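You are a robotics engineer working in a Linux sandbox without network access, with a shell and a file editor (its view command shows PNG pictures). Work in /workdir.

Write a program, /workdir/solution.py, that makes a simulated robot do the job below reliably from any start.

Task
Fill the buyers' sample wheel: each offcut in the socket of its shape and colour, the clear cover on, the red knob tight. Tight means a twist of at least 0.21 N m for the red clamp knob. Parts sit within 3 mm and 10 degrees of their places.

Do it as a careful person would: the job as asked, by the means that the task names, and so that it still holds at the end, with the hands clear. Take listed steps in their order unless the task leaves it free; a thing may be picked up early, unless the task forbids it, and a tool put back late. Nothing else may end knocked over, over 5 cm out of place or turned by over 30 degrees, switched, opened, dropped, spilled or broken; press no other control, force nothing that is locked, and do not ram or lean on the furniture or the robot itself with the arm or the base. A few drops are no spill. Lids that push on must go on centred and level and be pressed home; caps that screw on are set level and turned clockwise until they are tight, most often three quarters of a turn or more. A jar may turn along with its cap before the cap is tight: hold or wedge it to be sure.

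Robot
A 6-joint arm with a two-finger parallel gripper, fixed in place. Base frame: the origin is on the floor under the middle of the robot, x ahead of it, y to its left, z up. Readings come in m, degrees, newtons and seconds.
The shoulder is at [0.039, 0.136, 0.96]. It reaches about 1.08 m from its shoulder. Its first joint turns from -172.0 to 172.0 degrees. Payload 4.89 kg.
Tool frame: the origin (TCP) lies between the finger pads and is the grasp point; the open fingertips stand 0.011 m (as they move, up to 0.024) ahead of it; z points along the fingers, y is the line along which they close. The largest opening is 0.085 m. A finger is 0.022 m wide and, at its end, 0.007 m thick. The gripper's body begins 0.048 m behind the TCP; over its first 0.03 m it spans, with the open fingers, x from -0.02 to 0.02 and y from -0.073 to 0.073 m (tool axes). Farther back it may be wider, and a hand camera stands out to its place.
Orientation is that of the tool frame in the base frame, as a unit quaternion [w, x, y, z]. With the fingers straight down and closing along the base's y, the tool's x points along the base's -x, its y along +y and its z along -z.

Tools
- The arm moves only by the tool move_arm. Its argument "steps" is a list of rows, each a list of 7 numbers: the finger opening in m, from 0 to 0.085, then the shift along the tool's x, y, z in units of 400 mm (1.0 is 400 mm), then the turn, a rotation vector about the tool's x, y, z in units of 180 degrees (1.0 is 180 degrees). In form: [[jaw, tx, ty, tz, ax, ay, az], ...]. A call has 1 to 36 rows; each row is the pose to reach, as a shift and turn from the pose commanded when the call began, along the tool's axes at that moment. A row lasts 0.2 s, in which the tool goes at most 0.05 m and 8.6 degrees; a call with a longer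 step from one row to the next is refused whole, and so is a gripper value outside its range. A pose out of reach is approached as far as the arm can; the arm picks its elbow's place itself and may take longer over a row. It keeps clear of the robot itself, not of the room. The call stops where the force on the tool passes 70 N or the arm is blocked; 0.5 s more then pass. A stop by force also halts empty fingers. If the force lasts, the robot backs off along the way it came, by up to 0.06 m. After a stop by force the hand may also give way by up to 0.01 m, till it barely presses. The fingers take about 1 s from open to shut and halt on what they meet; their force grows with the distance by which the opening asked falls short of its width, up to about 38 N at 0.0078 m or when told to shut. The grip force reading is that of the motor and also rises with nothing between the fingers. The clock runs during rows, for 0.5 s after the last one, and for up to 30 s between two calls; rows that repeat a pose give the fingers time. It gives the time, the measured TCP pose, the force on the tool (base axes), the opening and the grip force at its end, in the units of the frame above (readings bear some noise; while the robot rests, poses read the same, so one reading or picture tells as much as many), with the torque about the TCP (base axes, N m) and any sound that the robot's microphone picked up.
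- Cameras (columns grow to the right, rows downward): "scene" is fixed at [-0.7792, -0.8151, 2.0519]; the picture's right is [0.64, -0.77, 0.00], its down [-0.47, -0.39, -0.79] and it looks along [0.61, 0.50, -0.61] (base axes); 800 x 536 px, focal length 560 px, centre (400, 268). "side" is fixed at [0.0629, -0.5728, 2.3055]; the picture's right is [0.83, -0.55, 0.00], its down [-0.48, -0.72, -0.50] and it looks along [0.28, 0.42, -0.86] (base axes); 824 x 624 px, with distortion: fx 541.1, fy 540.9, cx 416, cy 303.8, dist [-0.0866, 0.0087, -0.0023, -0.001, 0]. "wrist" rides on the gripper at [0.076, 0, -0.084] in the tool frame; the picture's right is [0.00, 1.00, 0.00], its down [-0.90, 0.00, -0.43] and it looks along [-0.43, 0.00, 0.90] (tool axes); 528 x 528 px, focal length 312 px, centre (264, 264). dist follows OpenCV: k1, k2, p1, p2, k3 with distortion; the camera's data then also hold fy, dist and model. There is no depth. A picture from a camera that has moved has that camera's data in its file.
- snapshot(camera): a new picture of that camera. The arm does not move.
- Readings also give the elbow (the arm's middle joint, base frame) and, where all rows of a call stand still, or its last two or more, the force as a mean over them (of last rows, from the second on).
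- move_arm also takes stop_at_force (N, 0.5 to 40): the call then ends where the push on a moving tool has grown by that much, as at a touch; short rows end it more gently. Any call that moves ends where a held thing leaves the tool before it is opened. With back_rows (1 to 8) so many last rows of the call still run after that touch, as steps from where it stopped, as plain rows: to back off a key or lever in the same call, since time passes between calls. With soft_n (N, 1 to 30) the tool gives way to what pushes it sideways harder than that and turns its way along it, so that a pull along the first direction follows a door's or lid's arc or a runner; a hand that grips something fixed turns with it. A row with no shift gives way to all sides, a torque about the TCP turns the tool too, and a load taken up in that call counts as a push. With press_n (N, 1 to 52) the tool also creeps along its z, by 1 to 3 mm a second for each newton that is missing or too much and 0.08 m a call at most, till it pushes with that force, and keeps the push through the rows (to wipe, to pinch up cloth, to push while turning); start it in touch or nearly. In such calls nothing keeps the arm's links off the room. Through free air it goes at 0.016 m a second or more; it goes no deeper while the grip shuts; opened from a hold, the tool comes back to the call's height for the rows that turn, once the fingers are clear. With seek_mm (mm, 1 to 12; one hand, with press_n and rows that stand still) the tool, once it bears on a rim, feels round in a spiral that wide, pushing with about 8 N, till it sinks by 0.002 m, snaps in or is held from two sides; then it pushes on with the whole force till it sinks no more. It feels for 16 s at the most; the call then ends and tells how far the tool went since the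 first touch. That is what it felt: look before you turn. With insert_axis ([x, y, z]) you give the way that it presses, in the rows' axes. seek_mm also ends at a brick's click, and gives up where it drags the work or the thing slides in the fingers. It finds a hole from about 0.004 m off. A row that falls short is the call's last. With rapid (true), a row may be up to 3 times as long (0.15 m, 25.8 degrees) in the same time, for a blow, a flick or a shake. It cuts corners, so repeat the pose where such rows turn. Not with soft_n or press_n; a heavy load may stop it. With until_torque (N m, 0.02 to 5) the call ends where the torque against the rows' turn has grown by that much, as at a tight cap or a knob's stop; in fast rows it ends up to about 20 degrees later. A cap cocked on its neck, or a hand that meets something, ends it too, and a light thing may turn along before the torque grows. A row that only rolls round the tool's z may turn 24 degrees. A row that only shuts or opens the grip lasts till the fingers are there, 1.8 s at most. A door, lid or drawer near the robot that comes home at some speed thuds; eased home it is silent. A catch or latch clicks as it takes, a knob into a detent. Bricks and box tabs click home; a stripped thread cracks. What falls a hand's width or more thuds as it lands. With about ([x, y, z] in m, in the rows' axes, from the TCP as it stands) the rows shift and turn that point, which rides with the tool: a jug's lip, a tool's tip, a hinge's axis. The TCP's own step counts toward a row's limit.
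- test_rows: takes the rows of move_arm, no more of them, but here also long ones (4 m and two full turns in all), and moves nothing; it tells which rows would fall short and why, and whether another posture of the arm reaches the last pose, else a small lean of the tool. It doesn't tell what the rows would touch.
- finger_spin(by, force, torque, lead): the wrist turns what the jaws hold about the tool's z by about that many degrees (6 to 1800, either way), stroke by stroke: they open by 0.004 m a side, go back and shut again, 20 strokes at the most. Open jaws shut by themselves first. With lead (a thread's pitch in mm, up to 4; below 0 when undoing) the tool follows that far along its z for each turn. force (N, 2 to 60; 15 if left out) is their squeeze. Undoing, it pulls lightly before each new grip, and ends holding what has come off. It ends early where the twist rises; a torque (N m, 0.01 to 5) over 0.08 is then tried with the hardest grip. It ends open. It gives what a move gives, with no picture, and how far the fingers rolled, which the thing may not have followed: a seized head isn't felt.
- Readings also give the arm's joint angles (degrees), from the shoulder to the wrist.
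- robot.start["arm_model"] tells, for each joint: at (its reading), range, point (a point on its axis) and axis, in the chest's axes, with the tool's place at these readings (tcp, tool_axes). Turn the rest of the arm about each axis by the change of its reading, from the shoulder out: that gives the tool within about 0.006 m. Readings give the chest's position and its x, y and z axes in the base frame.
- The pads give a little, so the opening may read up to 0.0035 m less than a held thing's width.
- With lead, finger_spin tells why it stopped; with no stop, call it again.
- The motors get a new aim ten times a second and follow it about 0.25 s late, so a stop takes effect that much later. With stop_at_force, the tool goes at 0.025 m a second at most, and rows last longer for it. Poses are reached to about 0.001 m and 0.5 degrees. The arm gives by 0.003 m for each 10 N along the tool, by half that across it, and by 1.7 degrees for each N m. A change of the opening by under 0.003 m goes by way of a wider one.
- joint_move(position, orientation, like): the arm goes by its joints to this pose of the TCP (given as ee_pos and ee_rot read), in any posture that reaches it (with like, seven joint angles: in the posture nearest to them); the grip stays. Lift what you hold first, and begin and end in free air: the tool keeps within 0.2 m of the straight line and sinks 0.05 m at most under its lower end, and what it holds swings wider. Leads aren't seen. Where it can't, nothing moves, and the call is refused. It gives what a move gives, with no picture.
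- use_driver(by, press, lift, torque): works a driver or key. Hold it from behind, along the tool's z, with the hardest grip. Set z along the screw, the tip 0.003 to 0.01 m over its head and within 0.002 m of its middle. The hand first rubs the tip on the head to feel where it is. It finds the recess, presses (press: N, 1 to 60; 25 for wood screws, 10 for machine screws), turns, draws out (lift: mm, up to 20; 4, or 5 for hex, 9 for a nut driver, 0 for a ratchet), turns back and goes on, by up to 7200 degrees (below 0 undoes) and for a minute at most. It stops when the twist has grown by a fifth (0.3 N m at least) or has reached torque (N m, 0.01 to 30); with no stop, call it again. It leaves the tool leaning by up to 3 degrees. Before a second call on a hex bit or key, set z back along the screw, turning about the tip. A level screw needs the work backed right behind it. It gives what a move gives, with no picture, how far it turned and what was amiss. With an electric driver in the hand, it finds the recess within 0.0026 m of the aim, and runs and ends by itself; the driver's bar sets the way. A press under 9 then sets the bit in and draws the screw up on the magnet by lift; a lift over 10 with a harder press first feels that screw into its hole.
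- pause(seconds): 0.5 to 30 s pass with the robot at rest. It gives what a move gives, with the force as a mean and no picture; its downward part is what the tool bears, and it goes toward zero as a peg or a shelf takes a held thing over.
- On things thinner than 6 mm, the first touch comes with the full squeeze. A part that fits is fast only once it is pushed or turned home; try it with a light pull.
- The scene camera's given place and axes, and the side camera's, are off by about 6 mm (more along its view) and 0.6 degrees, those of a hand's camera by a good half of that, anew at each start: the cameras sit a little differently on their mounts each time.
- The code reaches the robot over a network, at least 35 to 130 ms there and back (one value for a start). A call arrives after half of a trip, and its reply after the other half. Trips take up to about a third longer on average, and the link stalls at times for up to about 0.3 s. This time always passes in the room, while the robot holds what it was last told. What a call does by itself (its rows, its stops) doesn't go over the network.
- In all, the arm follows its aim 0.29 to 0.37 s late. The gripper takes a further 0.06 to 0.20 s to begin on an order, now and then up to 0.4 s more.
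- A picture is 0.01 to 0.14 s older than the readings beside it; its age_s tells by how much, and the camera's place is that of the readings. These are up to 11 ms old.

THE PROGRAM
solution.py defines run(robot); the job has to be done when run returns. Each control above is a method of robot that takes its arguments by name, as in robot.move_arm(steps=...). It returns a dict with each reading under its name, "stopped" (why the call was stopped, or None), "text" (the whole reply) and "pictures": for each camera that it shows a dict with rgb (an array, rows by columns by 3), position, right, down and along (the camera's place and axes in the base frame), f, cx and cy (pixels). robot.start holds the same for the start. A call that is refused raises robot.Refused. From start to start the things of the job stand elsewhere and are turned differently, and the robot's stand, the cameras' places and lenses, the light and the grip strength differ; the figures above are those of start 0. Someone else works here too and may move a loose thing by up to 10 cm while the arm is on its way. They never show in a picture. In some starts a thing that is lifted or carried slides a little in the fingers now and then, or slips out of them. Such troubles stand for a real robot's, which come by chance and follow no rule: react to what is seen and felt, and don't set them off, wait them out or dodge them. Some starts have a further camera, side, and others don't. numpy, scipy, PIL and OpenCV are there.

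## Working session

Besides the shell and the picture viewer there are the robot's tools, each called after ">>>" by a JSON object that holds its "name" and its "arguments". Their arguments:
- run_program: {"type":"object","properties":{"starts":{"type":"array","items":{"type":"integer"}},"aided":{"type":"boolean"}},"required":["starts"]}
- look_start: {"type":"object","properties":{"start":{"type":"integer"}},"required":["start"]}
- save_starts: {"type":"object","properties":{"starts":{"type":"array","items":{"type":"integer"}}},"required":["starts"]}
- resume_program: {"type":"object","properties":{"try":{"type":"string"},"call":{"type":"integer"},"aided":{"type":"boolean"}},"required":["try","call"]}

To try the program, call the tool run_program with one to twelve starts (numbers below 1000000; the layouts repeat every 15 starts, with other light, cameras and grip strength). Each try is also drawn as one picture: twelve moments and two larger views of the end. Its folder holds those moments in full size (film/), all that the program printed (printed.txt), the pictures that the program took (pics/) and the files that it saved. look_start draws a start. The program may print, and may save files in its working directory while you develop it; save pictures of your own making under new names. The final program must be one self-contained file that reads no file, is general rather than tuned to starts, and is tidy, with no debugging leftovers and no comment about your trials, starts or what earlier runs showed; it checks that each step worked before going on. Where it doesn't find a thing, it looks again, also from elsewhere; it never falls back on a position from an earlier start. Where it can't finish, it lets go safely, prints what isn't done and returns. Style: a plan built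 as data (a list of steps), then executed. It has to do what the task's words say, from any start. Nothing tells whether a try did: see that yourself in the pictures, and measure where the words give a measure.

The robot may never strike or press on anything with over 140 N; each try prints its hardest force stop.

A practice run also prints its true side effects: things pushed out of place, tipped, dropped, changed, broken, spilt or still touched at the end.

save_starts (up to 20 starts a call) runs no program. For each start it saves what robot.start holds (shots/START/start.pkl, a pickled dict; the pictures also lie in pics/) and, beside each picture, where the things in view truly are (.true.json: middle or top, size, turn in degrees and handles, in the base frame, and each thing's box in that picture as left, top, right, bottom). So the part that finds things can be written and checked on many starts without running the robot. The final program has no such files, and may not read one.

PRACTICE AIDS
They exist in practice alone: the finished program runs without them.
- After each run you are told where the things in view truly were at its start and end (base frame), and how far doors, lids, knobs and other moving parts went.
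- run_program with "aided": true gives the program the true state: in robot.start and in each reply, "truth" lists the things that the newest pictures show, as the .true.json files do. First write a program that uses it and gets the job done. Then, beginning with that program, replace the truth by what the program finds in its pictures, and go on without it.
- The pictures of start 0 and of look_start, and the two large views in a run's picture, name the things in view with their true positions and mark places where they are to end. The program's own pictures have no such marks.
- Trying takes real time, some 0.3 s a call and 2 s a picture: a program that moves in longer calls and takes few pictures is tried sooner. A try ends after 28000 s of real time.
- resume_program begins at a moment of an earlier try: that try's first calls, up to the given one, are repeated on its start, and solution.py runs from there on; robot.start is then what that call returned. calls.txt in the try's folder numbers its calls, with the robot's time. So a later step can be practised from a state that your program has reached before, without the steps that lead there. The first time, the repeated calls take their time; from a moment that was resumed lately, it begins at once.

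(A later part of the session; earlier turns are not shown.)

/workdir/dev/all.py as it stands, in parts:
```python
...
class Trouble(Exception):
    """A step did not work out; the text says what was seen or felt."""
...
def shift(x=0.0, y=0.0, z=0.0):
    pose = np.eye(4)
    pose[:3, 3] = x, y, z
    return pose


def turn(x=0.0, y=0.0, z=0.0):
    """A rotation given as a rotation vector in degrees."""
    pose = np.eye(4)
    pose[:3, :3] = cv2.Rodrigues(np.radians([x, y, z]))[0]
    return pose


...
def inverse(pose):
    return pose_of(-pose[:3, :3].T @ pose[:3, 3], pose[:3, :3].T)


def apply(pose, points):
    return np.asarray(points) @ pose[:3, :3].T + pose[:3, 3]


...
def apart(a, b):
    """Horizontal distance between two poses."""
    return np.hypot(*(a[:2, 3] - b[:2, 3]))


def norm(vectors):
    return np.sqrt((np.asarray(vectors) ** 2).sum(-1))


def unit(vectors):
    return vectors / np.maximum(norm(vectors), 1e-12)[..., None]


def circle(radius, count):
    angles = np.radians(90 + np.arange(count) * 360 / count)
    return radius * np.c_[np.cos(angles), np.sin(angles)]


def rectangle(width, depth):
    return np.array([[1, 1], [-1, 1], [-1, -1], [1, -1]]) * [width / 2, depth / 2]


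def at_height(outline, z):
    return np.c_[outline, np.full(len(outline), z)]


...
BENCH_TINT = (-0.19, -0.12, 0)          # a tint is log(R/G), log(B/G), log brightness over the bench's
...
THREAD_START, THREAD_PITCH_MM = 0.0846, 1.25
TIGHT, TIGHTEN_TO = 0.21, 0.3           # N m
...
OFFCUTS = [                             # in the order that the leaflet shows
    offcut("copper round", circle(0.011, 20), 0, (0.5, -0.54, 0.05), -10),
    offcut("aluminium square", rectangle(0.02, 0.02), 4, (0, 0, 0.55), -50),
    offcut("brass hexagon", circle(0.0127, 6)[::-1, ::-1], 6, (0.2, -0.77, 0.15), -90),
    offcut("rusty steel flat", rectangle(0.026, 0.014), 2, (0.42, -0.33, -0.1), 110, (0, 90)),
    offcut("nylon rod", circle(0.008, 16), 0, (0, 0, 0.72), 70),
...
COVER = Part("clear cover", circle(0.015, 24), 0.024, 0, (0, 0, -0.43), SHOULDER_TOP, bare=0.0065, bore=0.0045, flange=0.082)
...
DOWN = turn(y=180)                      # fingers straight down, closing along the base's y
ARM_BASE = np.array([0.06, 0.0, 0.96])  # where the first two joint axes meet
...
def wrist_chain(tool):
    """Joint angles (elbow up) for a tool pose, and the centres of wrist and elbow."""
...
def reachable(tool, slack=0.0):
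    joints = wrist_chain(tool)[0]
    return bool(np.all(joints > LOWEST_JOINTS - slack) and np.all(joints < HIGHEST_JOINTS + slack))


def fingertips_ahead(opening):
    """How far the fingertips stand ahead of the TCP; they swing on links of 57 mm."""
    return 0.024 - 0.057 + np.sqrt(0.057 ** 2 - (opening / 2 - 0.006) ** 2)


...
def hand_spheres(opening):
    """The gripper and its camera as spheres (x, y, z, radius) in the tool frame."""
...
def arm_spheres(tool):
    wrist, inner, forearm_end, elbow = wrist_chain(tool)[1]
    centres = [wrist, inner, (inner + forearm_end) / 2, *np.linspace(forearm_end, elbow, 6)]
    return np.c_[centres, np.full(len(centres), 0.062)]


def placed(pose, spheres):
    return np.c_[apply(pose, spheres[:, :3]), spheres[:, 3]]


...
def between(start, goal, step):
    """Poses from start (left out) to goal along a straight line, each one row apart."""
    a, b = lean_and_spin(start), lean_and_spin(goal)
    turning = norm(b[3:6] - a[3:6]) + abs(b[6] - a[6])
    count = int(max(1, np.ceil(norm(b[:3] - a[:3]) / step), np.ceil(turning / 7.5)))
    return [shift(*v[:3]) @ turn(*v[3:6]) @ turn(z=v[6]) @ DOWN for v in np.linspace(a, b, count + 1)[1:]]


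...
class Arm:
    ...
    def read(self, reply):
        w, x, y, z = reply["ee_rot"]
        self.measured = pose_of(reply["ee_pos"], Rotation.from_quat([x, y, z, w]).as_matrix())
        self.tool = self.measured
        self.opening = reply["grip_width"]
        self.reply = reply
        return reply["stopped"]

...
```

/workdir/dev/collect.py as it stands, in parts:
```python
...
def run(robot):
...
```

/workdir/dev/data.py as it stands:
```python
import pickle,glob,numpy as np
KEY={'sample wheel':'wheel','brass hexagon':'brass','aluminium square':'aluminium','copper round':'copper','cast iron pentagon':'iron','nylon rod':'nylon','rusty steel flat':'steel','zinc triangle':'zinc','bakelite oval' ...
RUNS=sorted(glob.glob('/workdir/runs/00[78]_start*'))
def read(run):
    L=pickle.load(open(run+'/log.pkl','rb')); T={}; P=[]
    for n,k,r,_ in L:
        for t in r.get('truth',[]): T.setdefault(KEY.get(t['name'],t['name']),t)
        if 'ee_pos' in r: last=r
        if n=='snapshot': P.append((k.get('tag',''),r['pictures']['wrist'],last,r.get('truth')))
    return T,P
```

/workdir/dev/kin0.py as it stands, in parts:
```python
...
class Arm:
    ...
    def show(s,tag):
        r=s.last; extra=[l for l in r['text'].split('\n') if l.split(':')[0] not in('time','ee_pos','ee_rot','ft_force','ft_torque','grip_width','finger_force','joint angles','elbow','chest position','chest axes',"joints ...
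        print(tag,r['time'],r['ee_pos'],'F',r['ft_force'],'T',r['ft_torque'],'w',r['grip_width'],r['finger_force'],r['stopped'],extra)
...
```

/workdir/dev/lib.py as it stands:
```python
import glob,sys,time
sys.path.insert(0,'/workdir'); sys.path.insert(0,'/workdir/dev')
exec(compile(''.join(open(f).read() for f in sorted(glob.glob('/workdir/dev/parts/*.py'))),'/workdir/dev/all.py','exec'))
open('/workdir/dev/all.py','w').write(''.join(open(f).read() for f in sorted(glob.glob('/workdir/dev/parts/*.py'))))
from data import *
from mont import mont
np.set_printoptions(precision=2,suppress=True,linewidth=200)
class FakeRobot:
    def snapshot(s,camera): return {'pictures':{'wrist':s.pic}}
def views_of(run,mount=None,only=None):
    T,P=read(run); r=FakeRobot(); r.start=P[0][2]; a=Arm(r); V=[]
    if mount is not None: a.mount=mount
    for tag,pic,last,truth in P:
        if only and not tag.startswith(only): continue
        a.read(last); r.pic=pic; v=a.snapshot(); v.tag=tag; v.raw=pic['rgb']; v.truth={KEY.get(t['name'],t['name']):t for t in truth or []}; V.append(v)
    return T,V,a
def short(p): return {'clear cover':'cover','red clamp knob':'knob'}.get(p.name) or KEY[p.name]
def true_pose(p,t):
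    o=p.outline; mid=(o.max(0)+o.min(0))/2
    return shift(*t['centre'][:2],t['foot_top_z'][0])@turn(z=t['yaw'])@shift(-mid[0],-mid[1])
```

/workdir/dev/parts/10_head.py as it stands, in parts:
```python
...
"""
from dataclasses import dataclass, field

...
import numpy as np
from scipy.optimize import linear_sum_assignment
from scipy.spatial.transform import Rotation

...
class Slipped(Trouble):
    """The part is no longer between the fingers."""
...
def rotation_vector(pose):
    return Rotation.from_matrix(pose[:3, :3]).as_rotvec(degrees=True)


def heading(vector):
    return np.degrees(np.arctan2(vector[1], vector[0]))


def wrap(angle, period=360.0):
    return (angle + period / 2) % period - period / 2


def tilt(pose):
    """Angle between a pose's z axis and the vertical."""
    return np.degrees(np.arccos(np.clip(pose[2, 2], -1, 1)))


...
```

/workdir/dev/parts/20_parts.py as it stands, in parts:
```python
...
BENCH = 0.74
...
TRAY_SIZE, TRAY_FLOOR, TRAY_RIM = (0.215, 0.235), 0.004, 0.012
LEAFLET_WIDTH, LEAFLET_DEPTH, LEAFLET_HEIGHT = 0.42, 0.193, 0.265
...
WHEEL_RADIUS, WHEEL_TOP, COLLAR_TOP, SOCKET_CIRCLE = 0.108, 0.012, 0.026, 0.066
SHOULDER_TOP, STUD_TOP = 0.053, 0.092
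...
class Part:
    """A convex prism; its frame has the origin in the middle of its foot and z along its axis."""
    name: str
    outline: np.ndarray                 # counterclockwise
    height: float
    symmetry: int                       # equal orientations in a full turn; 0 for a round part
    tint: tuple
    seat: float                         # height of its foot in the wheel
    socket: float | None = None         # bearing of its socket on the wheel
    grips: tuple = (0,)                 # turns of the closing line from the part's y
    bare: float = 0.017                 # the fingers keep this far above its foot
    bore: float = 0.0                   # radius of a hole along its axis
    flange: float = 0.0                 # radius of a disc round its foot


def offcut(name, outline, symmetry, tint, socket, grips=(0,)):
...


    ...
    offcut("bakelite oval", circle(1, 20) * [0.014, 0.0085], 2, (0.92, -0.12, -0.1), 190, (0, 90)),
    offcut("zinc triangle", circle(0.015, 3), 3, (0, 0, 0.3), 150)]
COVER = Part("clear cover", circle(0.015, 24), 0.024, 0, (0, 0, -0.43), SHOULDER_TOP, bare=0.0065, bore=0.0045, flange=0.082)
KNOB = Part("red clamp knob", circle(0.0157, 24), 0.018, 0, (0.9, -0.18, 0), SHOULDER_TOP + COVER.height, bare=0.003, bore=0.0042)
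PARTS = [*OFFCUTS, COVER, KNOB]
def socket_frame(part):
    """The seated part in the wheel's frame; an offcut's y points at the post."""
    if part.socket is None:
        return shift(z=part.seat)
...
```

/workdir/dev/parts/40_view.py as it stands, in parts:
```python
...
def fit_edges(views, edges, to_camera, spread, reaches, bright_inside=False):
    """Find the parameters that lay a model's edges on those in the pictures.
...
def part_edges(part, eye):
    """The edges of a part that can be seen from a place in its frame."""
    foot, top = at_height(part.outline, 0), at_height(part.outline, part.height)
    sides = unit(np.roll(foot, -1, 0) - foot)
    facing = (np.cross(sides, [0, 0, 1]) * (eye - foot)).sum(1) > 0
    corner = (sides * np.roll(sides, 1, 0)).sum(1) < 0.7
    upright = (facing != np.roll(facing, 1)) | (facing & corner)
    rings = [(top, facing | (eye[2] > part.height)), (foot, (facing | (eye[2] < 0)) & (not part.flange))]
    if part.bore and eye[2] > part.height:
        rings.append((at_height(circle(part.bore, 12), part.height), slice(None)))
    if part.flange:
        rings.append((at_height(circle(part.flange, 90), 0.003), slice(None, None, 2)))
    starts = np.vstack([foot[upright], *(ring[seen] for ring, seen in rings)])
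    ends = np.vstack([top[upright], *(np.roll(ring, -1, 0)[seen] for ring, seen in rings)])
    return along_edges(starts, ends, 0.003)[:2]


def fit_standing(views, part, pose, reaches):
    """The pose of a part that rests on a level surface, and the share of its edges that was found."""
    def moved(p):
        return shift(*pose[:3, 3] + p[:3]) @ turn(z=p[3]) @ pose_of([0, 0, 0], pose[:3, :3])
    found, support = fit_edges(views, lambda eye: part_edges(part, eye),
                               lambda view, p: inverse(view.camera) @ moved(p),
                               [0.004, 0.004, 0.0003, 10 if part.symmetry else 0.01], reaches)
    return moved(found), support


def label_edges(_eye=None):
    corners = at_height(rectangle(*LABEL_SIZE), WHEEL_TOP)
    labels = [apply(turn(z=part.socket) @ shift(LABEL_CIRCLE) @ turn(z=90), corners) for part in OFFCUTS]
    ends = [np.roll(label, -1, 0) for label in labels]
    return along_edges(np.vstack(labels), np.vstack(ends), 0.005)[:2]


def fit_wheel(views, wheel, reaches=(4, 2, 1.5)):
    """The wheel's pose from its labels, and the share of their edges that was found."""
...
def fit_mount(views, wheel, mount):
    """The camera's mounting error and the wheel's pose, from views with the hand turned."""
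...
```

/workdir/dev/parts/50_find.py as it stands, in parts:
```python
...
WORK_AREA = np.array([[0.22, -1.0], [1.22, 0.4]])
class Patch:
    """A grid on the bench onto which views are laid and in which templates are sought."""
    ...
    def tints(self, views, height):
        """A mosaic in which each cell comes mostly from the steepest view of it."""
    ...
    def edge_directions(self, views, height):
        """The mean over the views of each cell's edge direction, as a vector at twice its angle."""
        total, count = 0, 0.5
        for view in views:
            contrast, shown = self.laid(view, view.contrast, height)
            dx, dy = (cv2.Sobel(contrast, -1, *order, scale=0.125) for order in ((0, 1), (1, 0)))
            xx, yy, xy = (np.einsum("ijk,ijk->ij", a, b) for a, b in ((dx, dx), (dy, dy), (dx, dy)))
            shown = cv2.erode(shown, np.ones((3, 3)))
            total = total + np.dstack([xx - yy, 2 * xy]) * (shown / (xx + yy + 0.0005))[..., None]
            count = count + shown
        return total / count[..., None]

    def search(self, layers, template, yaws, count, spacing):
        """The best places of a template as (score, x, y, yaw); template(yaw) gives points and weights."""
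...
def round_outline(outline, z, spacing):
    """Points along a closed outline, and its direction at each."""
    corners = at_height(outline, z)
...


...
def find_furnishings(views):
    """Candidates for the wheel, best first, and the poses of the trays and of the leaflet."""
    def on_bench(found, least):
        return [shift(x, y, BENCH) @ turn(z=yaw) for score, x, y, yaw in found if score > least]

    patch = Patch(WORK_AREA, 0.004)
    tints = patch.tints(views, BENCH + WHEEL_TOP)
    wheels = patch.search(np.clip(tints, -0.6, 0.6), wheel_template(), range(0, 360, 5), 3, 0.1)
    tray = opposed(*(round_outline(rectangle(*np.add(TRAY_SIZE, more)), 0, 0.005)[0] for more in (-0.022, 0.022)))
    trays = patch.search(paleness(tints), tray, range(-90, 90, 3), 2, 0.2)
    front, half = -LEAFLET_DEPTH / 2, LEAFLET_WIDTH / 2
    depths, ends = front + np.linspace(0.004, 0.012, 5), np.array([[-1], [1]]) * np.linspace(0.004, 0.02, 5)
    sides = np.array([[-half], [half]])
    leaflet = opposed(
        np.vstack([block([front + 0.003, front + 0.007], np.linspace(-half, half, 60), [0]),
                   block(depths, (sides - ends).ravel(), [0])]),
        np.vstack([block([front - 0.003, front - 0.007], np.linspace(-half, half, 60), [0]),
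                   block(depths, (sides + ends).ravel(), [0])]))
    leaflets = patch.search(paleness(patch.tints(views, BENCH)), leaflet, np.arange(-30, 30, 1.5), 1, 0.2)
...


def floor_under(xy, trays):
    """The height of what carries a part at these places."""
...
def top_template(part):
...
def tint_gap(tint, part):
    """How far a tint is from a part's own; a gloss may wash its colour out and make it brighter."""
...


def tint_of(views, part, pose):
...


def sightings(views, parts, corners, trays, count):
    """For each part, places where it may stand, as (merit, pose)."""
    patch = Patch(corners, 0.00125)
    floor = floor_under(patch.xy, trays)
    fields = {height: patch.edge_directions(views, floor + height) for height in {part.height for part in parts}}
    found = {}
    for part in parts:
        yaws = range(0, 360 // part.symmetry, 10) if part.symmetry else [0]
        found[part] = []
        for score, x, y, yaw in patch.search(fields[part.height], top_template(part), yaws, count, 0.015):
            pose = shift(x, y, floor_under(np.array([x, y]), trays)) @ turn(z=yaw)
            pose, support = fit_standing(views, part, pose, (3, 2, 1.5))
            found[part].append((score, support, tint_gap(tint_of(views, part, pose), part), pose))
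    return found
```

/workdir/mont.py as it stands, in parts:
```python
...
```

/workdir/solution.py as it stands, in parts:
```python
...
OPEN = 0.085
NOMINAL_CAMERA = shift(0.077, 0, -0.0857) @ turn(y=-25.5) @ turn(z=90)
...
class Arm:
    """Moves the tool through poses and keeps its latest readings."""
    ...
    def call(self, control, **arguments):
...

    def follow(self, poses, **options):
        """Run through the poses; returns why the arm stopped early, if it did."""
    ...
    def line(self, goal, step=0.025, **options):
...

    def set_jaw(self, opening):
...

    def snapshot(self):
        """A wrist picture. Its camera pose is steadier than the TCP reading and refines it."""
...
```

```bash
cd /workdir
python - <<'E'
p='dev/parts/20_parts.py'; s=open(p).read()
s=s.replace("circle(0.015, 3)","circle(0.0152, 3)").replace("circle(0.0157, 24)","circle(0.016, 24)")
s=s.replace("    bore: float = 0.0 ","    bevel: float = 0.0\n    bore: float = 0.0 ")
s=s.replace("return Part(name, outline, 0.04, symmetry, tint, WHEEL_TOP, socket, grips)","return Part(name, outline, 0.04, symmetry, tint, WHEEL_TOP, socket, grips, bevel=0.0007)")
open(p,'w').write(s)
p='dev/parts/40_view.py'; s=open(p).read()
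s=s.replace("at_height(part.outline, part.height)\n    sides","at_height(part.outline, part.height - part.bevel)\n    sides")
s=s.replace('''    if part.flange:
        rings.append((at_height(circle(part.flange, 90), 0.003), slice(None, None, 2)))
''','')
s=s.replace('''def label_edges(''','''def fit_held(view, part, in_hand, spread, reaches):
    """A held part's pose in the tool frame; it can slide and turn in the plane of the pads."""
    def moved(p):
        return shift(*p[:3]) @ pad @ turn(y=p[3]) @ inverse(pad) @ in_hand @ turn(z=p[4])
    pad = shift(z=0.013)
    found, support = fit_edges([view], lambda eye: part_edges(part, eye),
                               lambda view, p: inverse(view.camera) @ view.tool @ moved(p), spread, reaches)
    return moved(found), support


def label_edges(''')
open(p,'w').write(s)
p='dev/parts/50_find.py'; s=open(p).read()
s=s.replace("total, count = 0, 0.5","total, count = 0, 0.25")
i=s.index("def sightings(")
s=s[:i]+'''def sightings(views, parts, corners, trays, is_free):
    """Where within the corners the parts stand, as {part: (pose, merit)}; a merit near 1 is a clear match."""
    patch = Patch(corners, 0.00125)
    floor = floor_under(patch.xy, trays)
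    free = is_free(patch.xy)[..., None]
    fields = {height: patch.edge_directions(views, floor + height) * free for height in {p.height for p in parts}}
    candidates, found = [], {}
    for part in parts:
        yaws = range(0, 360 // part.symmetry, 10) if part.symmetry else [0]
        for score, x, y, yaw in patch.search(fields[part.height], top_template(part), yaws, 10, 0.015):
            pose = shift(x, y, floor_under(np.array([x, y]), trays)) @ turn(z=yaw)
            merit = score - 0.3 * tint_gap(tint_of(views, part, pose), part)
            if merit > 0.15:
                pose, support = fit_standing(views, part, pose, (3, 2, 1.5))
                candidates.append((merit + 0.4 * support, part, pose))
    for merit, part, pose in sorted(candidates, key=lambda candidate: -candidate[0]):
        if part not in found and all(apart(pose, other) > 0.016 for other, _ in found.values()):
            found[part] = pose, merit
    return found


'''
open(p,'w').write(s)
E
cat > dev/parts/60_room.py <<'E'
# ---------------------------------------------------------------------------- room to move

class Obstacles:
    """Convex prisms, each given as (pose, outline, height), on top of the bench."""

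    def __init__(self, prisms):
        prisms = [(shift(z=BENCH - 1), rectangle(9, 9), 1), *prisms]
        self.frames = np.array([inverse(pose)[:3] for pose, _, _ in prisms])
        self.heights = np.array([[height] for _, _, height in prisms])
        walls = []
        for _, outline, _ in prisms:
            normals = unit(np.roll(outline, -1, 0) - outline)[:, ::-1] * [1, -1]
            walls.append(np.resize(np.c_[normals, -(normals * outline).sum(1)], (24, 3)))
        self.walls = np.array(walls)

    def clearance(self, spheres):
        """The smallest gap between any of the spheres and an obstacle."""
        local = self.frames[..., :3] @ spheres[:, :3].T + self.frames[..., 3:]
        beside = (self.walls[..., :2] @ local[:, :2] + self.walls[..., 2:]).max(1)
        beyond = np.maximum(-local[:, 2], local[:, 2] - self.heights)
        return (np.hypot(np.maximum(beside, 0), np.maximum(beyond, 0)) - spheres[:, 3]).min()

    def room(self, tool, carried):
        """The clearance of the arm and of the spheres that ride on the tool; negative out of reach."""
        if not reachable(tool):
            return -1.0
        return self.clearance(np.vstack([placed(tool, carried), arm_spheres(tool)]))


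def part_spheres(part):
    spheres = [np.c_[round_outline(part.outline * 0.85, z, 0.006)[0]] for z in np.linspace(0.002, part.height, 4)]
    spheres += [round_outline(circle(radius, 36), 0.002, 0.007)[0] for radius in np.arange(part.flange, 0.02, -0.01)]
    centres = np.vstack(spheres)
    return np.c_[centres, np.full(len(centres), 0.002)]


def route(start, goal, carried, obstacles, step):
    """The lowest and most direct way that keeps clear; it may rise, and draw in to turn the hand."""
    def aside(tool, rise, pull):
        outward = (tool[:3, 3] - ARM_BASE) * [1, 1, 0]
        return shift(*unit(outward) * -np.clip(norm(outward) - 0.5, 0, pull)) @ shift(z=rise) @ tool

    least = min(0.012, *(0.8 * max(obstacles.room(end, carried), 0.0005) for end in (start, goal)))
    detours = [(rise, pull) for rise in (0, 0.02, 0.05, 0.1, 0.2) for pull in (0, 0.05, 0.12, 0.25)]
    for rise, pull in sorted(detours, key=lambda detour: 2 * detour[0] + detour[1]):
        level = max(start[2, 3], goal[2, 3]) + rise
        for rises in ([(0, 0)] if rise == 0 else []) + [(level - start[2, 3], level - goal[2, 3])]:
            stops = [start, aside(start, rises[0], pull), aside(goal, rises[1], pull), goal]
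            legs = [leg for leg in zip(stops, stops[1:]) if not np.allclose(*leg)]
            if all(obstacles.room(pose, carried) >= least for leg in legs for pose in between(*leg, 0.01)):
                return [pose for leg in legs for pose in between(*leg, step)]
    raise Trouble("there is no clear way for the arm")


# ---------------------------------------------------------------------------- grips

LEANS = (0, 10, -10, 20, -20, 28, 36, 44)   # about the closing line; positive lifts the camera
PLAY = 0.011                                # opening beyond a part's width


@dataclass
class Grip:
    in_hand: np.ndarray                     # the part in the tool frame
    width: float
    cost: float

    def tool(self, pose):
        return pose @ inverse(self.in_hand)


def grips_on(part):
    """The ways to hold an upright part, best first; a part's symmetry adds none."""
    for lean in LEANS:
        for rank, bearing in enumerate(part.grips):
            for flip in (0, 180) if part.symmetry % 2 else (0,):
                outline = apply(turn(z=-bearing - flip), at_height(part.outline, 0))
                low, high = outline.min(0), outline.max(0)
                width, edge = high[1] - low[1], 0.011 * lean / 60
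                tip = part.bare + (0.011 - abs(edge)) * abs(np.sin(np.radians(lean)))
                tool = (turn(z=bearing + flip) @ shift(*(low + high)[:2] / 2, tip) @ DOWN @ turn(y=lean)
                        @ shift(edge, 0, -fingertips_ahead(width)))
                yield Grip(inverse(tool), width, max(lean, -1.5 * lean) + 12 * rank)


def alike(part, pose):
    """The poses that a part's symmetry makes equal to this one."""
    return [pose @ turn(z=angle) for angle in np.arange(0, 360, 360 / (part.symmetry or 24))]


def hovering(tool):
    return shift(z=0.045) @ tool @ shift(z=-0.035)


def best_of(poses, grip, obstacles, above):
    """Of several poses of a part, the one at which the hand has most ease, as (cost, pose)."""
    hand = hand_spheres(grip.width + PLAY)
    options = [(np.inf, None)]
    for pose in poses:
        tool = grip.tool(pose)
        room = obstacles.room(tool, hand)
        if room > 0.0015 and all(obstacles.room(higher, hand) > 0.0015 for higher in above(tool)):
            joints = wrist_chain(tool)[0]
            strain = abs(joints[5]) / 40 + max(0, 30 - joints[2]) / 2
            options.append((4000 * max(0, 0.007 - room) + strain, pose))
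    return min(options, key=lambda option: option[0])


def plan_move(part, pose, goals, rise, obstacles):
    """The best grip that takes a part from its pose down onto one of the goals: grip, pose, goal."""
    best = np.inf, None
    for grip in grips_on(part):
        if grip.cost < best[0]:
            pick_cost, pick = best_of(alike(part, pose), grip, obstacles,
                                      lambda tool: [shift(z=0.055) @ tool, hovering(tool)])
            if grip.cost + pick_cost < best[0]:
                goal_cost, goal = best_of(goals, grip, obstacles, lambda tool: [shift(z=rise) @ tool])
                if (cost := grip.cost + pick_cost + goal_cost) < best[0]:
                    best = cost, (grip, pick, goal)
    return best[1]


class Bench:
    """What is known of the things on the bench."""

    def __init__(self):
        self.wheel, self.trays, self.leaflets = None, [], []
        self.loose = {}                     # part: pose
        self.fitted = {}                    # part: pose in the wheel's frame

    def obstacles(self, without=None):
        prisms = [(self.wheel, circle(WHEEL_RADIUS, 24), WHEEL_TOP), (self.wheel, circle(0.085, 24), COLLAR_TOP),
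                  (self.wheel, circle(0.009, 8), SHOULDER_TOP), (self.wheel, circle(0.0045, 8), STUD_TOP)
                  ] if self.wheel is not None else []
        for tray in self.trays:
            prisms.append((tray, rectangle(*TRAY_SIZE), TRAY_FLOOR))
            for bearing in range(0, 360, 90):
                depth, width = TRAY_SIZE[::-1] if bearing % 180 else TRAY_SIZE
                prisms.append((tray @ turn(z=bearing) @ shift(depth / 2 - 0.002), rectangle(0.014, width), TRAY_RIM))
        gable = np.array([[-LEAFLET_DEPTH / 2 - 0.004, 0], [LEAFLET_DEPTH / 2, 0], [0, LEAFLET_HEIGHT + 0.015]])
        for leaflet in self.leaflets:
            prisms.append((leaflet @ shift(y=LEAFLET_WIDTH / 2 + 0.01) @ turn(x=90), gable, LEAFLET_WIDTH + 0.02))
        poses = self.loose | {part: self.wheel @ pose for part, pose in self.fitted.items()}
        for part, pose in poses.items():
            if part is not without:
                prisms.append((pose, part.outline, part.height))
                if part.flange:
                    prisms.append((pose, circle(part.flange, 24), 0.004))
        return Obstacles(prisms)

    def is_free(self, xy):
        """Which places are taken by neither the wheel nor the leaflet."""
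        free = norm(xy - self.wheel[:2, 3]) > WHEEL_RADIUS
        for leaflet in self.leaflets:
            local = (xy - leaflet[:2, 3]) @ leaflet[:2, :2]
            free &= (local[..., 0] < -LEAFLET_DEPTH / 2) | (np.abs(local[..., 1]) > LEAFLET_WIDTH / 2)
        return free


E
cat > dev/t13.py <<'E'
from lib import *
from multiprocessing import Pool
def bench_of(T):
    b=Bench(); P=lambda t,o=0: shift(*t['centre'][:2],BENCH)@turn(z=t['yaw']+o)
    b.wheel=P(T['wheel']); b.trays=[P(T[n],90) for n in('offcut tray','cover tray')]; b.leaflets=[P(T['sample wheel leaflet'],90)]
    b.loose={p:true_pose(p,T[short(p)]) for p in PARTS}; return b
def one(run):
    T,P=read(run); b=bench_of(T); out=[]; t=time.time(); tool=shift(.7,-.3,.9)@DOWN
    for p in PARTS:
        o=b.obstacles(p); rise=0.055
        r=plan_move(p,b.loose[p],alike(p,b.wheel@socket_frame(p)@shift(z=0.008 if p is KNOB else 0)),rise,o)
        if r is None: out.append(short(p)[:3]+' NONE(%.2f)'%norm(b.loose[p][:2,3]-ARM_BASE[:2]))
        else:
            g,pk,gl=r; hand=hand_spheres(g.width+PLAY); car=np.vstack([hand_spheres(g.width),placed(g.in_hand,part_spheres(p))])
            try:
                r1=route(tool,hovering(g.tool(pk)),hand,b.obstacles(),0.04); tool=shift(z=rise)@g.tool(gl)
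                r2=route(shift(z=0.055)@g.tool(pk),tool,car,o,0.025); z='%.0f'%(max((x@g.in_hand)[2,3] for x in r2)*1e3-740)
            except Trouble: z='NOROUTE'
            out.append('%s %.0f/%.0f/%.0f/%s'%(short(p)[:3],g.cost,o.room(g.tool(pk),hand)*1e3,o.room(g.tool(gl),hand)*1e3,z))
        del b.loose[p]; b.fitted[p]=socket_frame(p)
    return run[-2:]+' %.0fs '%(time.time()-t)+' | '.join(out)
if __name__=='__main__':
    for r in Pool(2).map(one,RUNS): print(r)
E
cd dev; OMP_NUM_THREADS=1 python t13.py
```

```text
15 2s cop 0/17/3/67 | alu 0/17/3/67 | bra 0/14/3/67 | ste 0/9/3/67 | nyl 10/9/3/67 | iro 15/10/4/67 | lea 0/9/3/67 | bak 32/18/4/67 | zin 0/17/3/67 | cov 28/8/15/128 | kno 0/4/15/140
16 2s cop 0/8/3/67 | alu 0/17/3/67 | bra 20/18/4/67 | ste 20/17/3/67 | nyl 10/17/3/67 | iro 10/18/4/67 | lea 0/17/3/67 | bak 0/7/3/67 | zin 0/17/3/67 | cov 20/8/15/128 | kno 0/4/15/140
17 3s cop 10/17/3/87 | alu 0/15/3/67 | bra 0/12/3/67 | ste 0/17/3/87 | nyl 0/17/3/67 | iro 0/17/3/67 | lea 0/17/3/67 | bak 0/17/3/67 | zin 0/17/3/67 | cov 10/7/15/128 | kno 0/4/15/140
18 2s cop 0/9/3/67 | alu 0/10/3/67 | bra 0/12/3/67 | ste 0/5/3/67 | nyl 0/17/3/67 | iro 0/17/3/87 | lea 0/17/3/67 | bak 0/17/3/67 | zin 0/17/3/67 | cov 0/7/14/108 | kno 0/4/15/140
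19 2s cop 0/17/3/87 | alu 0/12/3/67 | bra 10/13/3/67 | ste 10/16/3/67 | nyl 10/13/3/67 | iro 0/17/3/67 | lea 0/17/3/67 | bak 0/17/3/67 | zin 10/13/3/67 | cov 20/8/15/128 | kno 0/4/15/140
20 2s cop 0/17/3/67 | alu 0/17/3/117 | bra 0/17/3/67 | ste 0/17/3/67 | nyl 0/12/3/67 | iro 0/17/3/67 | lea 0/17/3/67 | bak 0/17/3/67 | zin 0/17/3/67 | cov 0/7/15/108 | kno 10/4/16/140
21 2s cop 0/9/3/67 | alu 0/9/3/67 | bra 0/17/3/67 | ste 0/17/3/67 | nyl 0/17/3/67 | iro 0/17/3/117 | lea 0/5/3/67 | bak 15/17/3/67 | zin 0/17/3/67 | cov 0/7/14/108 | kno 0/4/15/140
22 2s cop 0/9/3/67 | alu 0/15/3/87 | bra 0/17/3/67 | ste 0/17/3/67 | nyl 0/7/3/67 | iro 0/17/3/67 | lea 0/13/3/67 | bak 0/9/3/67 | zin 0/17/3/67 | cov 0/7/14/108 | kno 0/4/15/140
23 2s cop 0/17/3/67 | alu 0/17/3/67 | bra 0/17/3/67 | ste 20/9/3/67 | nyl 15/7/3/67 | iro 10/18/4/67 | lea 0/11/3/67 | bak 27/18/3/67 | zin 0/17/3/67 | cov 28/8/15/108 | kno 20/4/16/140
24 2s cop 0/17/3/67 | alu 30/18/4/117 | bra 0/17/3/67 | ste 0/17/3/67 | nyl 0/9/3/67 | iro 0/17/3/67 | lea 0/17/3/67 | bak 27/2/3/87 | zin 0/16/3/67 | cov 20/8/14/128 | kno 0/4/15/140
25 2s cop 0/17/3/67 | alu 0/17/3/67 | bra 0/17/3/87 | ste 0/17/3/67 | nyl 0/17/3/67 | iro 15/15/4/67 | lea 0/9/3/67 | bak 0/17/3/67 | zin 0/17/3/67 | cov 0/7/14/108 | kno 0/4/15/140
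26 3s cop 0/17/3/67 | alu 0/5/3/67 | bra 0/17/3/117 | ste 10/17/3/67 | nyl 20/17/3/67 | iro 0/9/3/67 | lea 0/14/3/67 | bak 0/9/3/117 | zin 0/17/3/67 | cov 20/8/15/128 | kno 0/4/15/140
27 2s cop 0/16/3/67 | alu 0/17/3/67 | bra 0/17/3/67 | ste 0/17/3/67 | nyl 10/14/3/67 | iro 10/18/4/117 | lea 0/17/3/67 | bak 0/17/3/67 | zin 0/17/3/67 | cov 28/8/15/128 | kno 36/2/15/140
28 2s cop 0/17/3/67 | alu 0/17/3/67 | bra 0/9/3/67 | ste 15/17/3/67 | nyl 0/12/3/67 | iro 0/17/3/67 | lea 0/17/3/67 | bak 0/17/3/67 | zin 0/17/3/67 | cov 10/7/15/108 | kno 0/4/15/140
29 2s cop 0/17/3/67 | alu NONE(0.98) | bra 0/13/3/67 | ste 0/17/3/67 | nyl 0/9/3/67 | iro 0/17/3/67 | lea 0/17/3/67 | bak 0/17/3/67 | zin 0/9/3/67 | cov 10/7/15/108 | kno 28/4/16/140
```

```bash
cd /workdir; python - <<'E'
p='dev/parts/60_room.py'; s=open(p).read()
s=s.replace('''        room = obstacles.room(tool, hand)
        if room > 0.0015 and all(obstacles.room(higher, hand) > 0.0015 for higher in above(tool)):
            joints = wrist_chain(tool)[0]
''','''        if all(obstacles.room(on_way, hand) > 0.0015 for on_way in (tool, *above(tool))):
            room, joints = obstacles.room(shift(z=0.005) @ tool, hand), wrist_chain(tool)[0]
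''')
s=s.replace("shift(z=0.055) @ tool, hovering(tool)","shift(z=LIFT) @ tool, hovering(tool)")
s=s.replace("PLAY = 0.011                                # opening beyond a part's width\n","PLAY = 0.011                                # opening beyond a part's width\nLIFT = 0.055                                # takes a part over those that stand about\n")
s=s.replace("self.wheel, self.trays, self.leaflets = None, [], []","self.wheel, self.trays, self.leaflets, self.bare_spots = None, [], [], []")
open(p,'w').write(s)
p='dev/parts/50_find.py'; s=open(p).read()
s=s.replace('''    """Candidates for the wheel, best first, and the poses of the trays and of the leaflet."""''','''    """Candidates for the wheel (best first), the trays, the leaflet, and places of bare bench."""''')
s=s.replace('''    return on_bench(wheels, 0.1), on_bench(trays, 0.55), on_bench(leaflets, 0.6)''','''    bare = cv2.blur(np.float32(norm(tints[..., :2] - BENCH_TINT[:2]) < 0.12), (21, 21)) > 0.9
    spots = patch.xy[::5, ::5][bare[::5, ::5]]
    return on_bench(wheels, 0.1), on_bench(trays, 0.55), on_bench(leaflets, 0.6), spots''')
open(p,'w').write(s)
p='dev/parts/40_view.py'; s=open(p).read()
s=s.replace("def fit_standing(views, part, pose, reaches):","def fit_standing(views, part, pose, reaches, spread=(0.004, 0.004, 0.0003)):")
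s=s.replace("[0.004, 0.004, 0.0003, 10 if part.symmetry else 0.01]","[*spread, 10 if part.symmetry else 0.01]")
open(p,'w').write(s)
p='dev/parts/10_head.py'; s=open(p).read()
s=s.replace("from dataclasses import dataclass, field","from dataclasses import dataclass, replace").replace("from scipy.optimize import linear_sum_assignment\n","")
open(p,'w').write(s)
E
cat > dev/parts/70_job.py <<'E'
# ---------------------------------------------------------------------------- the job

def leaning_out(bearing, lean, spin):
    return turn(z=bearing) @ turn(y=-lean) @ turn(z=spin) @ DOWN


def overview(radius, bearing, height, lean, spin):
    """The tool pose that puts the camera at a radius, bearing and height from the arm's base."""
    axes = leaning_out(bearing, lean, spin)
    camera = apply(shift(*ARM_BASE[:2]) @ turn(z=bearing), [radius, 0, height])
    return shift(*camera - (axes @ NOMINAL_CAMERA)[:3, 3]) @ axes


SURVEYS = [
    [overview(0.47, bearing, 1.13, 0, 0) for bearing in (-52, -31, -10, 11)]
    + [overview(0.82, bearing, 1.14, 27, -172) for bearing in (11, -10, -31, -52)],
    [overview(0.76, bearing, 1.17, 32, -172) for bearing in (-62, -41, -20, 1, 22)]
    + [overview(0.42, bearing, 1.12, 0, 0) for bearing in (26, 2, -21, -42, -64)]]
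SEEN, SURELY_SEEN = 0.6, 0.8                # merits of a sighting


def around(pose, reach):
    return pose[:2, 3] + np.array([[-reach], [reach]])


def nearest_alike(part, pose, model):
    """The pose, turned by the part's symmetry to agree best with a model pose."""
    off = heading(pose[:3, 0]) - heading(model[:3, 0])
    return pose @ turn(z=(wrap(off, 360 / part.symmetry) if part.symmetry else 0) - off)


def stayed(now, before, distance):
    return apart(now, before) < distance and abs(rotation_vector(inverse(before) @ now)[2]) < 12


class Job:
    """The skills that the plan is made of. Each checks its result and raises Trouble if it is amiss."""

    def __init__(self, robot):
        self.arm, self.bench = Arm(robot), Bench()
        self.held, self.grip = None, None

    # ---- moving

    def carried(self):
        hand = hand_spheres(max(self.arm.jaw, self.arm.opening))
        return np.vstack([hand, placed(self.grip.in_hand, part_spheres(self.held))]) if self.held else hand

    def check_hold(self):
        if self.held and self.arm.opening < self.grip.width - 0.006:
            part, self.held = self.held, None
            self.bench.last_known[part] = self.arm.tool @ self.grip.in_hand
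            raise Slipped(f"the {part.name} left the fingers")

    def go(self, poses):
        stopped = self.arm.follow(poses)
        if stopped and self.held:
            self.arm.follow([self.arm.tool] * 3)
        self.check_hold()
        if stopped:
            raise Trouble(f"the arm was {stopped}")

    def travel(self, goal):
        step = 0.025 if self.held else 0.045
        self.go(route(self.arm.tool, goal, self.carried(), self.bench.obstacles(), step))

    def slide(self, goal):
        self.go(between(self.arm.tool, goal, 0.02))

    def lower(self, goal, force=6):
        """Go down gently; returns whether something was touched."""
        touched = self.arm.line(goal, 0.005, stop_at_force=force)
        self.check_hold()
        return bool(touched)

    def rise(self, height):
        heights = [h for h in np.linspace(height, 0, 6) if reachable(shift(z=h) @ self.arm.tool, 3)]
        self.slide(shift(z=max(heights, default=0)) @ self.arm.tool)

    # ---- looking

    def look_at(self, point, distance, spins):
        """Views of a point with the hand spun in several ways, each leaning no more than it must."""
        views, obstacles = [], self.bench.obstacles()
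        for spin in spins:
            for lean in range(12 if abs(spin) > 135 else 0, 45, 8):
                axes = leaning_out(heading(point - ARM_BASE), lean, spin)
                tool = shift(*point - apply(axes @ NOMINAL_CAMERA, [0, -0.13 * distance, distance])) @ axes
                if obstacles.room(tool, self.carried()) > 0.02:
                    self.travel(tool)
                    views.append(self.arm.snapshot())
                    break
        return views

    def look_at_wheel(self, spins):
        return self.look_at(apply(self.bench.wheel, [0, 0, WHEEL_TOP]), 0.26, spins)

    def survey(self, poses):
        self.arm.jaw = OPEN
        views = []
        for pose in poses:
            self.travel(pose)
            views.append(self.arm.snapshot())
        return views

    def note_parts(self, views, corners, wanted=()):
        """Update the places of the loose parts from views; returns the parts that were seen."""
        bench = self.bench
        parts = [part for part in PARTS if part not in bench.fitted and part is not self.held]
        seen = []
        for part, (pose, merit) in sightings(views, parts, corners, bench.trays, bench.is_free).items():
            expected = part in wanted or (part in bench.loose and apart(pose, bench.loose[part]) < 0.01)
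            if merit > (SEEN if expected else SURELY_SEEN):
                bench.loose[part] = bench.last_known[part] = pose
                seen.append(part)
        return seen

    def map_bench(self):
        """Find the wheel, calibrate the camera on it, and find the rest."""
        bench, views = self.bench, []
        for poses in SURVEYS:
            views += self.survey(poses)
            wheels, bench.trays, bench.leaflets, bench.bare_spots = find_furnishings(views)
            if bench.leaflets and any(self.calibrate(wheel) for wheel in wheels):
                _, bench.trays, bench.leaflets, bench.bare_spots = find_furnishings(views)
                self.note_parts(views, WORK_AREA, PARTS)
                return
        raise Trouble("the wheel or the leaflet behind it was not found")

    def calibrate(self, wheel):
        self.bench.wheel = wheel
        views = self.look_at_wheel((-165, -90, 0, 90))
        mount, wheel, support = fit_mount(views, wheel, self.arm.mount)
        if len(views) < 3 or support < 0.75:
            return False
        self.arm.mount, self.bench.wheel = mount, wheel
        return True

    def find_again(self, part):
        """Look for a part round its last known place, then all over the bench."""
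        self.bench.loose.pop(part, None)
        self.arm.jaw = OPEN
        if part in self.bench.last_known:
            last = self.bench.last_known[part]
            views = self.look_at(np.r_[last[:2, 3], BENCH], 0.33, (-165, -60, 60))
            if views and part in self.note_parts(views, around(last, 0.2), [part]):
                return
        for poses in SURVEYS[::-1]:
            if part in self.note_parts(self.survey(poses), WORK_AREA, [part]):
                return
        raise Trouble(f"the {part.name} was not found")

    def refit_wheel(self, view):
        wheel, support = fit_wheel([view], self.bench.wheel)
        if support > 0.45:
            self.bench.wheel = wheel
        return support > 0.45

    # ---- picking up and putting down

    def approach(self, part, grip, pose):
        """Bring the open fingers round a part; returns its pose, or None if it is no longer there."""
        self.arm.jaw = grip.width + PLAY
        for stop in (hovering, lambda tool: shift(z=0.042) @ tool):
            self.travel(stop(grip.tool(pose)))
            if part not in self.note_parts([self.arm.snapshot()], around(pose, 0.12), [part]):
                self.find_again(part)
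                return None
            pose, before = nearest_alike(part, self.bench.loose[part], pose), pose
            if not stayed(pose, before, 0.007):
                return None
        self.slide(shift(z=0.04) @ grip.tool(pose))
        if not self.lower(grip.tool(pose), 4):
            now, support = fit_standing([self.arm.snapshot()], part, pose, (4, 2, 1.5))
            if support > 0.35 and stayed(now, pose, 0.004):
                self.slide(grip.tool(now))
                return now
        self.rise(LIFT)
        return None

    def pick(self, part, choose):
        """Grip a part and lift it; choose(pose) gives grip, pose and goal. Returns the goal."""
        for _ in range(6):
            if part not in self.bench.loose:
                self.find_again(part)
            grip, pose, goal = choose(self.bench.loose[part])
            if (pose := self.approach(part, grip, pose)) is None:
                continue
            self.arm.set_jaw(0)
            if -0.004 < self.arm.opening - grip.width < 0.002:
                view = self.arm.snapshot()
                offset = (inverse(self.arm.tool) @ pose)[:3, 3] - grip.in_hand[:3, 3]
                in_hand, _ = fit_held(view, part, shift(offset[0], 0, offset[2]) @ grip.in_hand,
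                                      [0.0007, 0.0003, 0.0003, 0.3, 3 if part.symmetry else 0.01], (3, 2, 1.5))
                self.held, self.grip = part, replace(grip, in_hand=in_hand)
                del self.bench.loose[part]
                self.rise(LIFT)
                return goal
            self.arm.set_jaw(grip.width + PLAY)
            self.rise(LIFT)
        raise Trouble(f"the {part.name} could not be gripped")

    def refit_held(self, view):
        in_hand, support = fit_held(view, self.held, self.grip.in_hand,
                                    [0.0003, 0.0001, 0.0003, 0.3, 0.5 if self.held.symmetry else 0.01], (3, 2, 1.5))
        self.grip.in_hand = in_hand

    def let_go(self):
        part, self.held = self.held, None
        self.bench.last_known[part] = self.arm.tool @ self.grip.in_hand
        self.arm.set_jaw(self.grip.width + 0.008)
        self.rise(LIFT)

    def set_down(self, pose):
        part = self.held
        self.travel(self.grip.tool(shift(z=LIFT) @ pose))
        self.refit_held(self.arm.snapshot())
        self.slide(self.grip.tool(shift(z=0.012) @ pose))
        self.lower(self.grip.tool(shift(z=-0.012) @ pose), 3)
        self.bench.loose[part] = pose
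        self.let_go()

    def free_places(self, part, near):
        """Poses on the bare bench, in easy reach and with room all round, the nearest first."""
        spots = self.bench.bare_spots
        spots = spots[np.abs(norm(spots - ARM_BASE[:2]) - 0.63) < 0.15]
        obstacles = self.bench.obstacles(without=part)
        for spot in spots[np.argsort(norm(spots - near[:2, 3]))]:
            ring = round_outline(circle(0.04 + part.flange, 12), BENCH + 0.021, 0.01)[0] + [*spot, 0]
            if obstacles.clearance(np.c_[ring, np.full(len(ring), 0.02)]) > 0:
                yield [shift(*spot, BENCH) @ turn(z=yaw) for yaw in range(0, 360, 15)]

    def insert(self, goal, rim):
        """Lower the held part onto its goal in the wheel's frame, feeling for the hole at the rim."""
        def tool_at(height):
            return self.grip.tool(self.bench.wheel @ shift(z=height - goal[2, 3]) @ goal)

        def short_by():
            return (self.arm.tool @ self.grip.in_hand)[2, 3] - BENCH - goal[2, 3]

        self.travel(tool_at(max(goal[2, 3] + LIFT, rim + 0.015)))
        for height in (rim + 0.004, rim + 0.003):
            view = self.arm.snapshot()
            self.refit_held(view)
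            self.refit_wheel(view)
            self.slide(tool_at(height))
        for _ in range(3):
            self.lower(shift(z=-short_by() - 0.004) @ self.arm.tool)
            if short_by() < 0.0025:
                return
            self.arm.call("move_arm", steps=[[0.0] * 7] * 5, press_n=10, seek_mm=4,
                          insert_axis=list(map(float, -self.arm.tool[2, :3])))
            self.check_hold()
            if short_by() < 0.0025:
                return
        gap = short_by()
        self.rise(LIFT)
        raise Trouble(f"the {self.held.name} stopped {gap * 1000:.0f} mm short of its seat")

    def is_seated(self, views, part):
        """Whether the part's upper end is seen where it is when the part is home."""
        hidden = COLLAR_TOP - WHEEL_TOP if part in OFFCUTS else 0
        home = self.bench.wheel @ self.bench.fitted[part] @ shift(z=hidden)
        pose, support = fit_standing(views, replace(part, height=part.height - hidden), home, (4, 3, 2, 1.5),
                                     (0.0005, 0.0005, 0.003))
        return support > 0.4 and norm(pose[:3, 3] - home[:3, 3]) < 0.003

    # ---- the steps

    def fit(self, part, seat, rim):
        """Bring a part from the bench to its place on the wheel, by way of a new grip if need be."""
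        bench, place = self.bench, shift(z=seat - part.seat) @ socket_frame(part)
        direct = []

        def choose(pose):
            obstacles = bench.obstacles(without=part)
            move = plan_move(part, pose, alike(part, bench.wheel @ place), max(LIFT, rim + 0.015 - seat), obstacles)
            direct[:] = [move is not None]
            for _, goals in zip(range(5), bench and self.free_places(part, pose)):
                move = move or plan_move(part, pose, goals, LIFT, obstacles)
            if move is None:
                raise Trouble(f"there is no room to grip the {part.name}")
            return move

        for _ in range(3):
            goal = self.pick(part, choose)
            if direct[0]:
                goal = inverse(bench.wheel) @ goal
                self.insert(goal, rim)
                self.let_go()
                bench.fitted[part] = goal
                if not self.is_seated([self.arm.snapshot()], part):
                    if not self.is_seated(self.look_at_wheel((-165, 0)), part):
                        del bench.fitted[part]
                        raise Trouble(f"the {part.name} is not seen in its place")
                return
            self.set_down(goal)
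        raise Trouble(f"no grip takes the {part.name} to its place")

    def tighten(self):
        """Screw the knob down from straight above until the twist tells that it is tight."""
        bench, grip = self.bench, next(grips_on(replace(KNOB, bare=0.005)))
        _, pose = best_of(alike(KNOB, bench.wheel @ bench.fitted[KNOB]), grip, bench.obstacles(without=KNOB),
                          lambda tool: [shift(z=0.025) @ tool])
        if pose is None:
            raise Trouble("the knob cannot be reached from above")
        self.arm.jaw = grip.width + PLAY
        self.travel(shift(z=0.025) @ grip.tool(pose))
        self.arm.snapshot()
        if self.lower(grip.tool(pose), 4):
            raise Trouble("the fingers met something on the way to the knob")
        self.arm.snapshot()
        self.slide(grip.tool(pose))
        for _ in range(8):
            stopped = self.arm.call("finger_spin", by=720, force=20, torque=TIGHTEN_TO, lead=THREAD_PITCH_MM)
            if stopped:
                break
        self.rise(0.04)
        if "torque asked for" not in (stopped or ""):
            raise Trouble(f"the knob did not get tight: {stopped or 'it kept turning'}")
        bench.fitted[KNOB] = socket_frame(KNOB)
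        if not self.is_seated([self.arm.snapshot()], KNOB):
            raise Trouble("the knob is tight but not down on the cover")

    def withdraw(self):
        self.arm.jaw = OPEN
        self.travel(overview(0.47, -10, 1.13, 0, 0))

    def recover(self):
        """Get the hand empty and into free air, whatever went before."""
        if self.held:
            part, now = self.held, self.arm.tool @ self.grip.in_hand
            obstacles = self.bench.obstacles()
            for goals in self.free_places(part, now):
                _, goal = best_of(goals, self.grip, obstacles, lambda tool: [shift(z=LIFT) @ tool])
                if goal is not None:
                    return self.set_down(goal)
        self.rise(np.clip(BENCH + 0.12 - self.arm.tool[2, 3], 0, 0.1))


# ---------------------------------------------------------------------------- the plan

@dataclass
class Step:
    stage: int                              # a stage begins only when those before it are done
    goal: str
    skill: object
    arguments: tuple = ()


PLAN = [
    Step(0, "the wheel and the parts found", Job.map_bench),
    *(Step(1, f"the {part.name} in its socket", Job.fit, (part, part.seat, COLLAR_TOP)) for part in OFFCUTS),
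    Step(2, "the clear cover on", Job.fit, (COVER, COVER.seat, STUD_TOP)),
    Step(3, "the red knob on the stud", Job.fit, (KNOB, THREAD_START, STUD_TOP)),
    Step(4, "the red knob tight", Job.tighten)]
ATTEMPTS, ROUNDS = 3, 2


def carry_out(job, step):
    for _ in range(ATTEMPTS):
        try:
            step.skill(job, *step.arguments)
            return True
        except Trouble as trouble:
            print(f"{step.goal}: {trouble}")
            job.recover()
    return False


def run(robot):
    job, left = Job(robot), list(PLAN)
    try:
        for stage in sorted({step.stage for step in PLAN}):
            for step in [step for step in PLAN if step.stage == stage] * ROUNDS:
                if step in left and carry_out(job, step):
                    left.remove(step)
            if left and left[0].stage == stage:
                break
        job.withdraw()
    except Trouble as trouble:
        print(f"stopping: {trouble}")
    print("not done: " + "; ".join(step.goal for step in left) if left else "done: the wheel is filled and clamped")
E
sed -i 's/        self.loose = {}                     # part: pose/        self.loose, self.last_known = {}, {}    # part: pose/; s/        self.fitted = {}                    # part: pose in/        self.fitted = {}                        # part: pose in/' dev/parts/60_room.py
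cat > dev/devrun.py <<'E'


# ======== dev wrapper
import pickle as _pk, time as _tm, traceback as _tb
_trace=open('trace.txt','w',buffering=1)
np.set_printoptions(precision=1,suppress=True,linewidth=220)
def _P(*a): print(*a,file=_trace)
def _fmt(P): return '%s rv%s'%(P[:3,3]*1e3,rotation_vector(P))
class _Log:
    def __init__(s,robot): s._r=robot; s.log=[('start',{},s.strip(robot.start))]; s.start=robot.start; s.Refused=robot.Refused; s.truth={}; s.npic=0
    def strip(s,r):
        r=dict(r); r['pictures']={c:{k:v for k,v in p.items() if k!='rgb'} for c,p in r.get('pictures',{}).items()}; return r
    def __getattr__(s,n):
        def f(**k):
            r=getattr(s._r,n)(**k); s.log.append((n,k,s.strip(r)))
            for t in r.get('truth',[]): s.truth[t['name']]=t
            if n!='snapshot':
                extra=[l for l in r['text'].split('\n') if l.split(':')[0] not in('time','ee_pos','ee_rot','ft_force','ft_torque','grip_width','finger_force','joint angles','elbow','chest position','chest axes',"joints allow a turn about the tool's z of")]
                _P('  #%d'%(len(s.log)-1),n,len(k.get('steps',[])),{a:b for a,b in k.items() if a not in('steps','insert_axis')} or '','t',r['time'],r['ee_pos'],'F',r['ft_force'],'w',r['grip_width'],r['finger_force'],' / '.join(extra))
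            else: _P('  #%d'%(len(s.log)-1),'snapshot')
            return r
        return f
def _wrap(owner,name,show):
    f=owner[name] if isinstance(owner,dict) else getattr(owner,name)
    def g(*a,**k):
        r=f(*a,**k); t=show(r,*a,**k)
        if t: _P(name,t)
        return r
    owner.__setitem__(name,g) if isinstance(owner,dict) else setattr(owner,name,g)
def _truth(part):
    t=[t for n,t in _robot.truth.items() if n.startswith(part.name)]
    return '' if not t else 'TRUE %s yaw %s tilt %s'%(t[0]['centre'],t[0]['yaw'],t[0]['tilt'])
def _mid(part,P): o=part.outline; return '%s yaw %.1f tilt %.1f'%(apply(P,[*(o.max(0)+o.min(0))/2,part.height/2])*1e3,heading(P[:3,0]),tilt(P))
_G=globals()
_wrap(_G,'sightings',lambda r,*a,**k:' '.join('%s %.2f %s'%(p.name[:8],m,(P[:2,3]*1e3).round()) for p,(P,m) in r.items() if m>0.45))
_wrap(_G,'fit_held',lambda r,v,part,ih,*a,**k:'sup %.2f d %s %s %s'%(r[1],_fmt(inverse(ih)@r[0]),_mid(part,v.tool@r[0]),_truth(part)))
_wrap(_G,'fit_wheel',lambda r,v,w,*a,**k:'sup %.2f d %s'%(r[1],_fmt(inverse(w)@r[0])))
_wrap(_G,'fit_mount',lambda r,*a,**k:'sup %.2f mount %s wheel %s'%(r[2],_fmt(r[0]),_fmt(r[1])))
_wrap(_G,'fit_standing',lambda r,v,part,P,reaches,*a,**k:reaches[0]!=3 and 'sup %.2f d %s %s %s'%(r[1],(r[0]-P)[:3,3]*1e3,_mid(part,r[0]),_truth(part)))
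_wrap(_G,'plan_move',lambda r,part,*a,**k:part.name+(' cost %.0f'%r[0].cost if r else ' NONE'))
_run=run
def run(robot):
    global _robot
    _robot=_Log(robot); t=_tm.process_time()
    def _print(*a): _P('PRINT',*a); __import__('builtins').print(*a)
    _G['print']=lambda *a,file=None: __import__('builtins').print(*a,file=file) if file else _print(*a)
    try: _run(_robot)
    except Exception: _tb.print_exc(); _tb.print_exc(file=_trace)
    finally: _pk.dump(_robot.log,open('log.pkl','wb')); print('cpu %.0f calls %d'%(_tm.process_time()-t,len(_robot.log)))
E
cat > dev/build.sh <<'E'
#!/bin/bash
cd /workdir; cat dev/parts/*.py > solution.py
if [ "$1" != final ]; then cat dev/devrun.py >> solution.py; fi
python -c "import ast;ast.parse(open('/workdir/solution.py').read())"; wc -l solution.py
E
chmod +x dev/build.sh; dev/build.sh
```

```text
1267 solution.py
```

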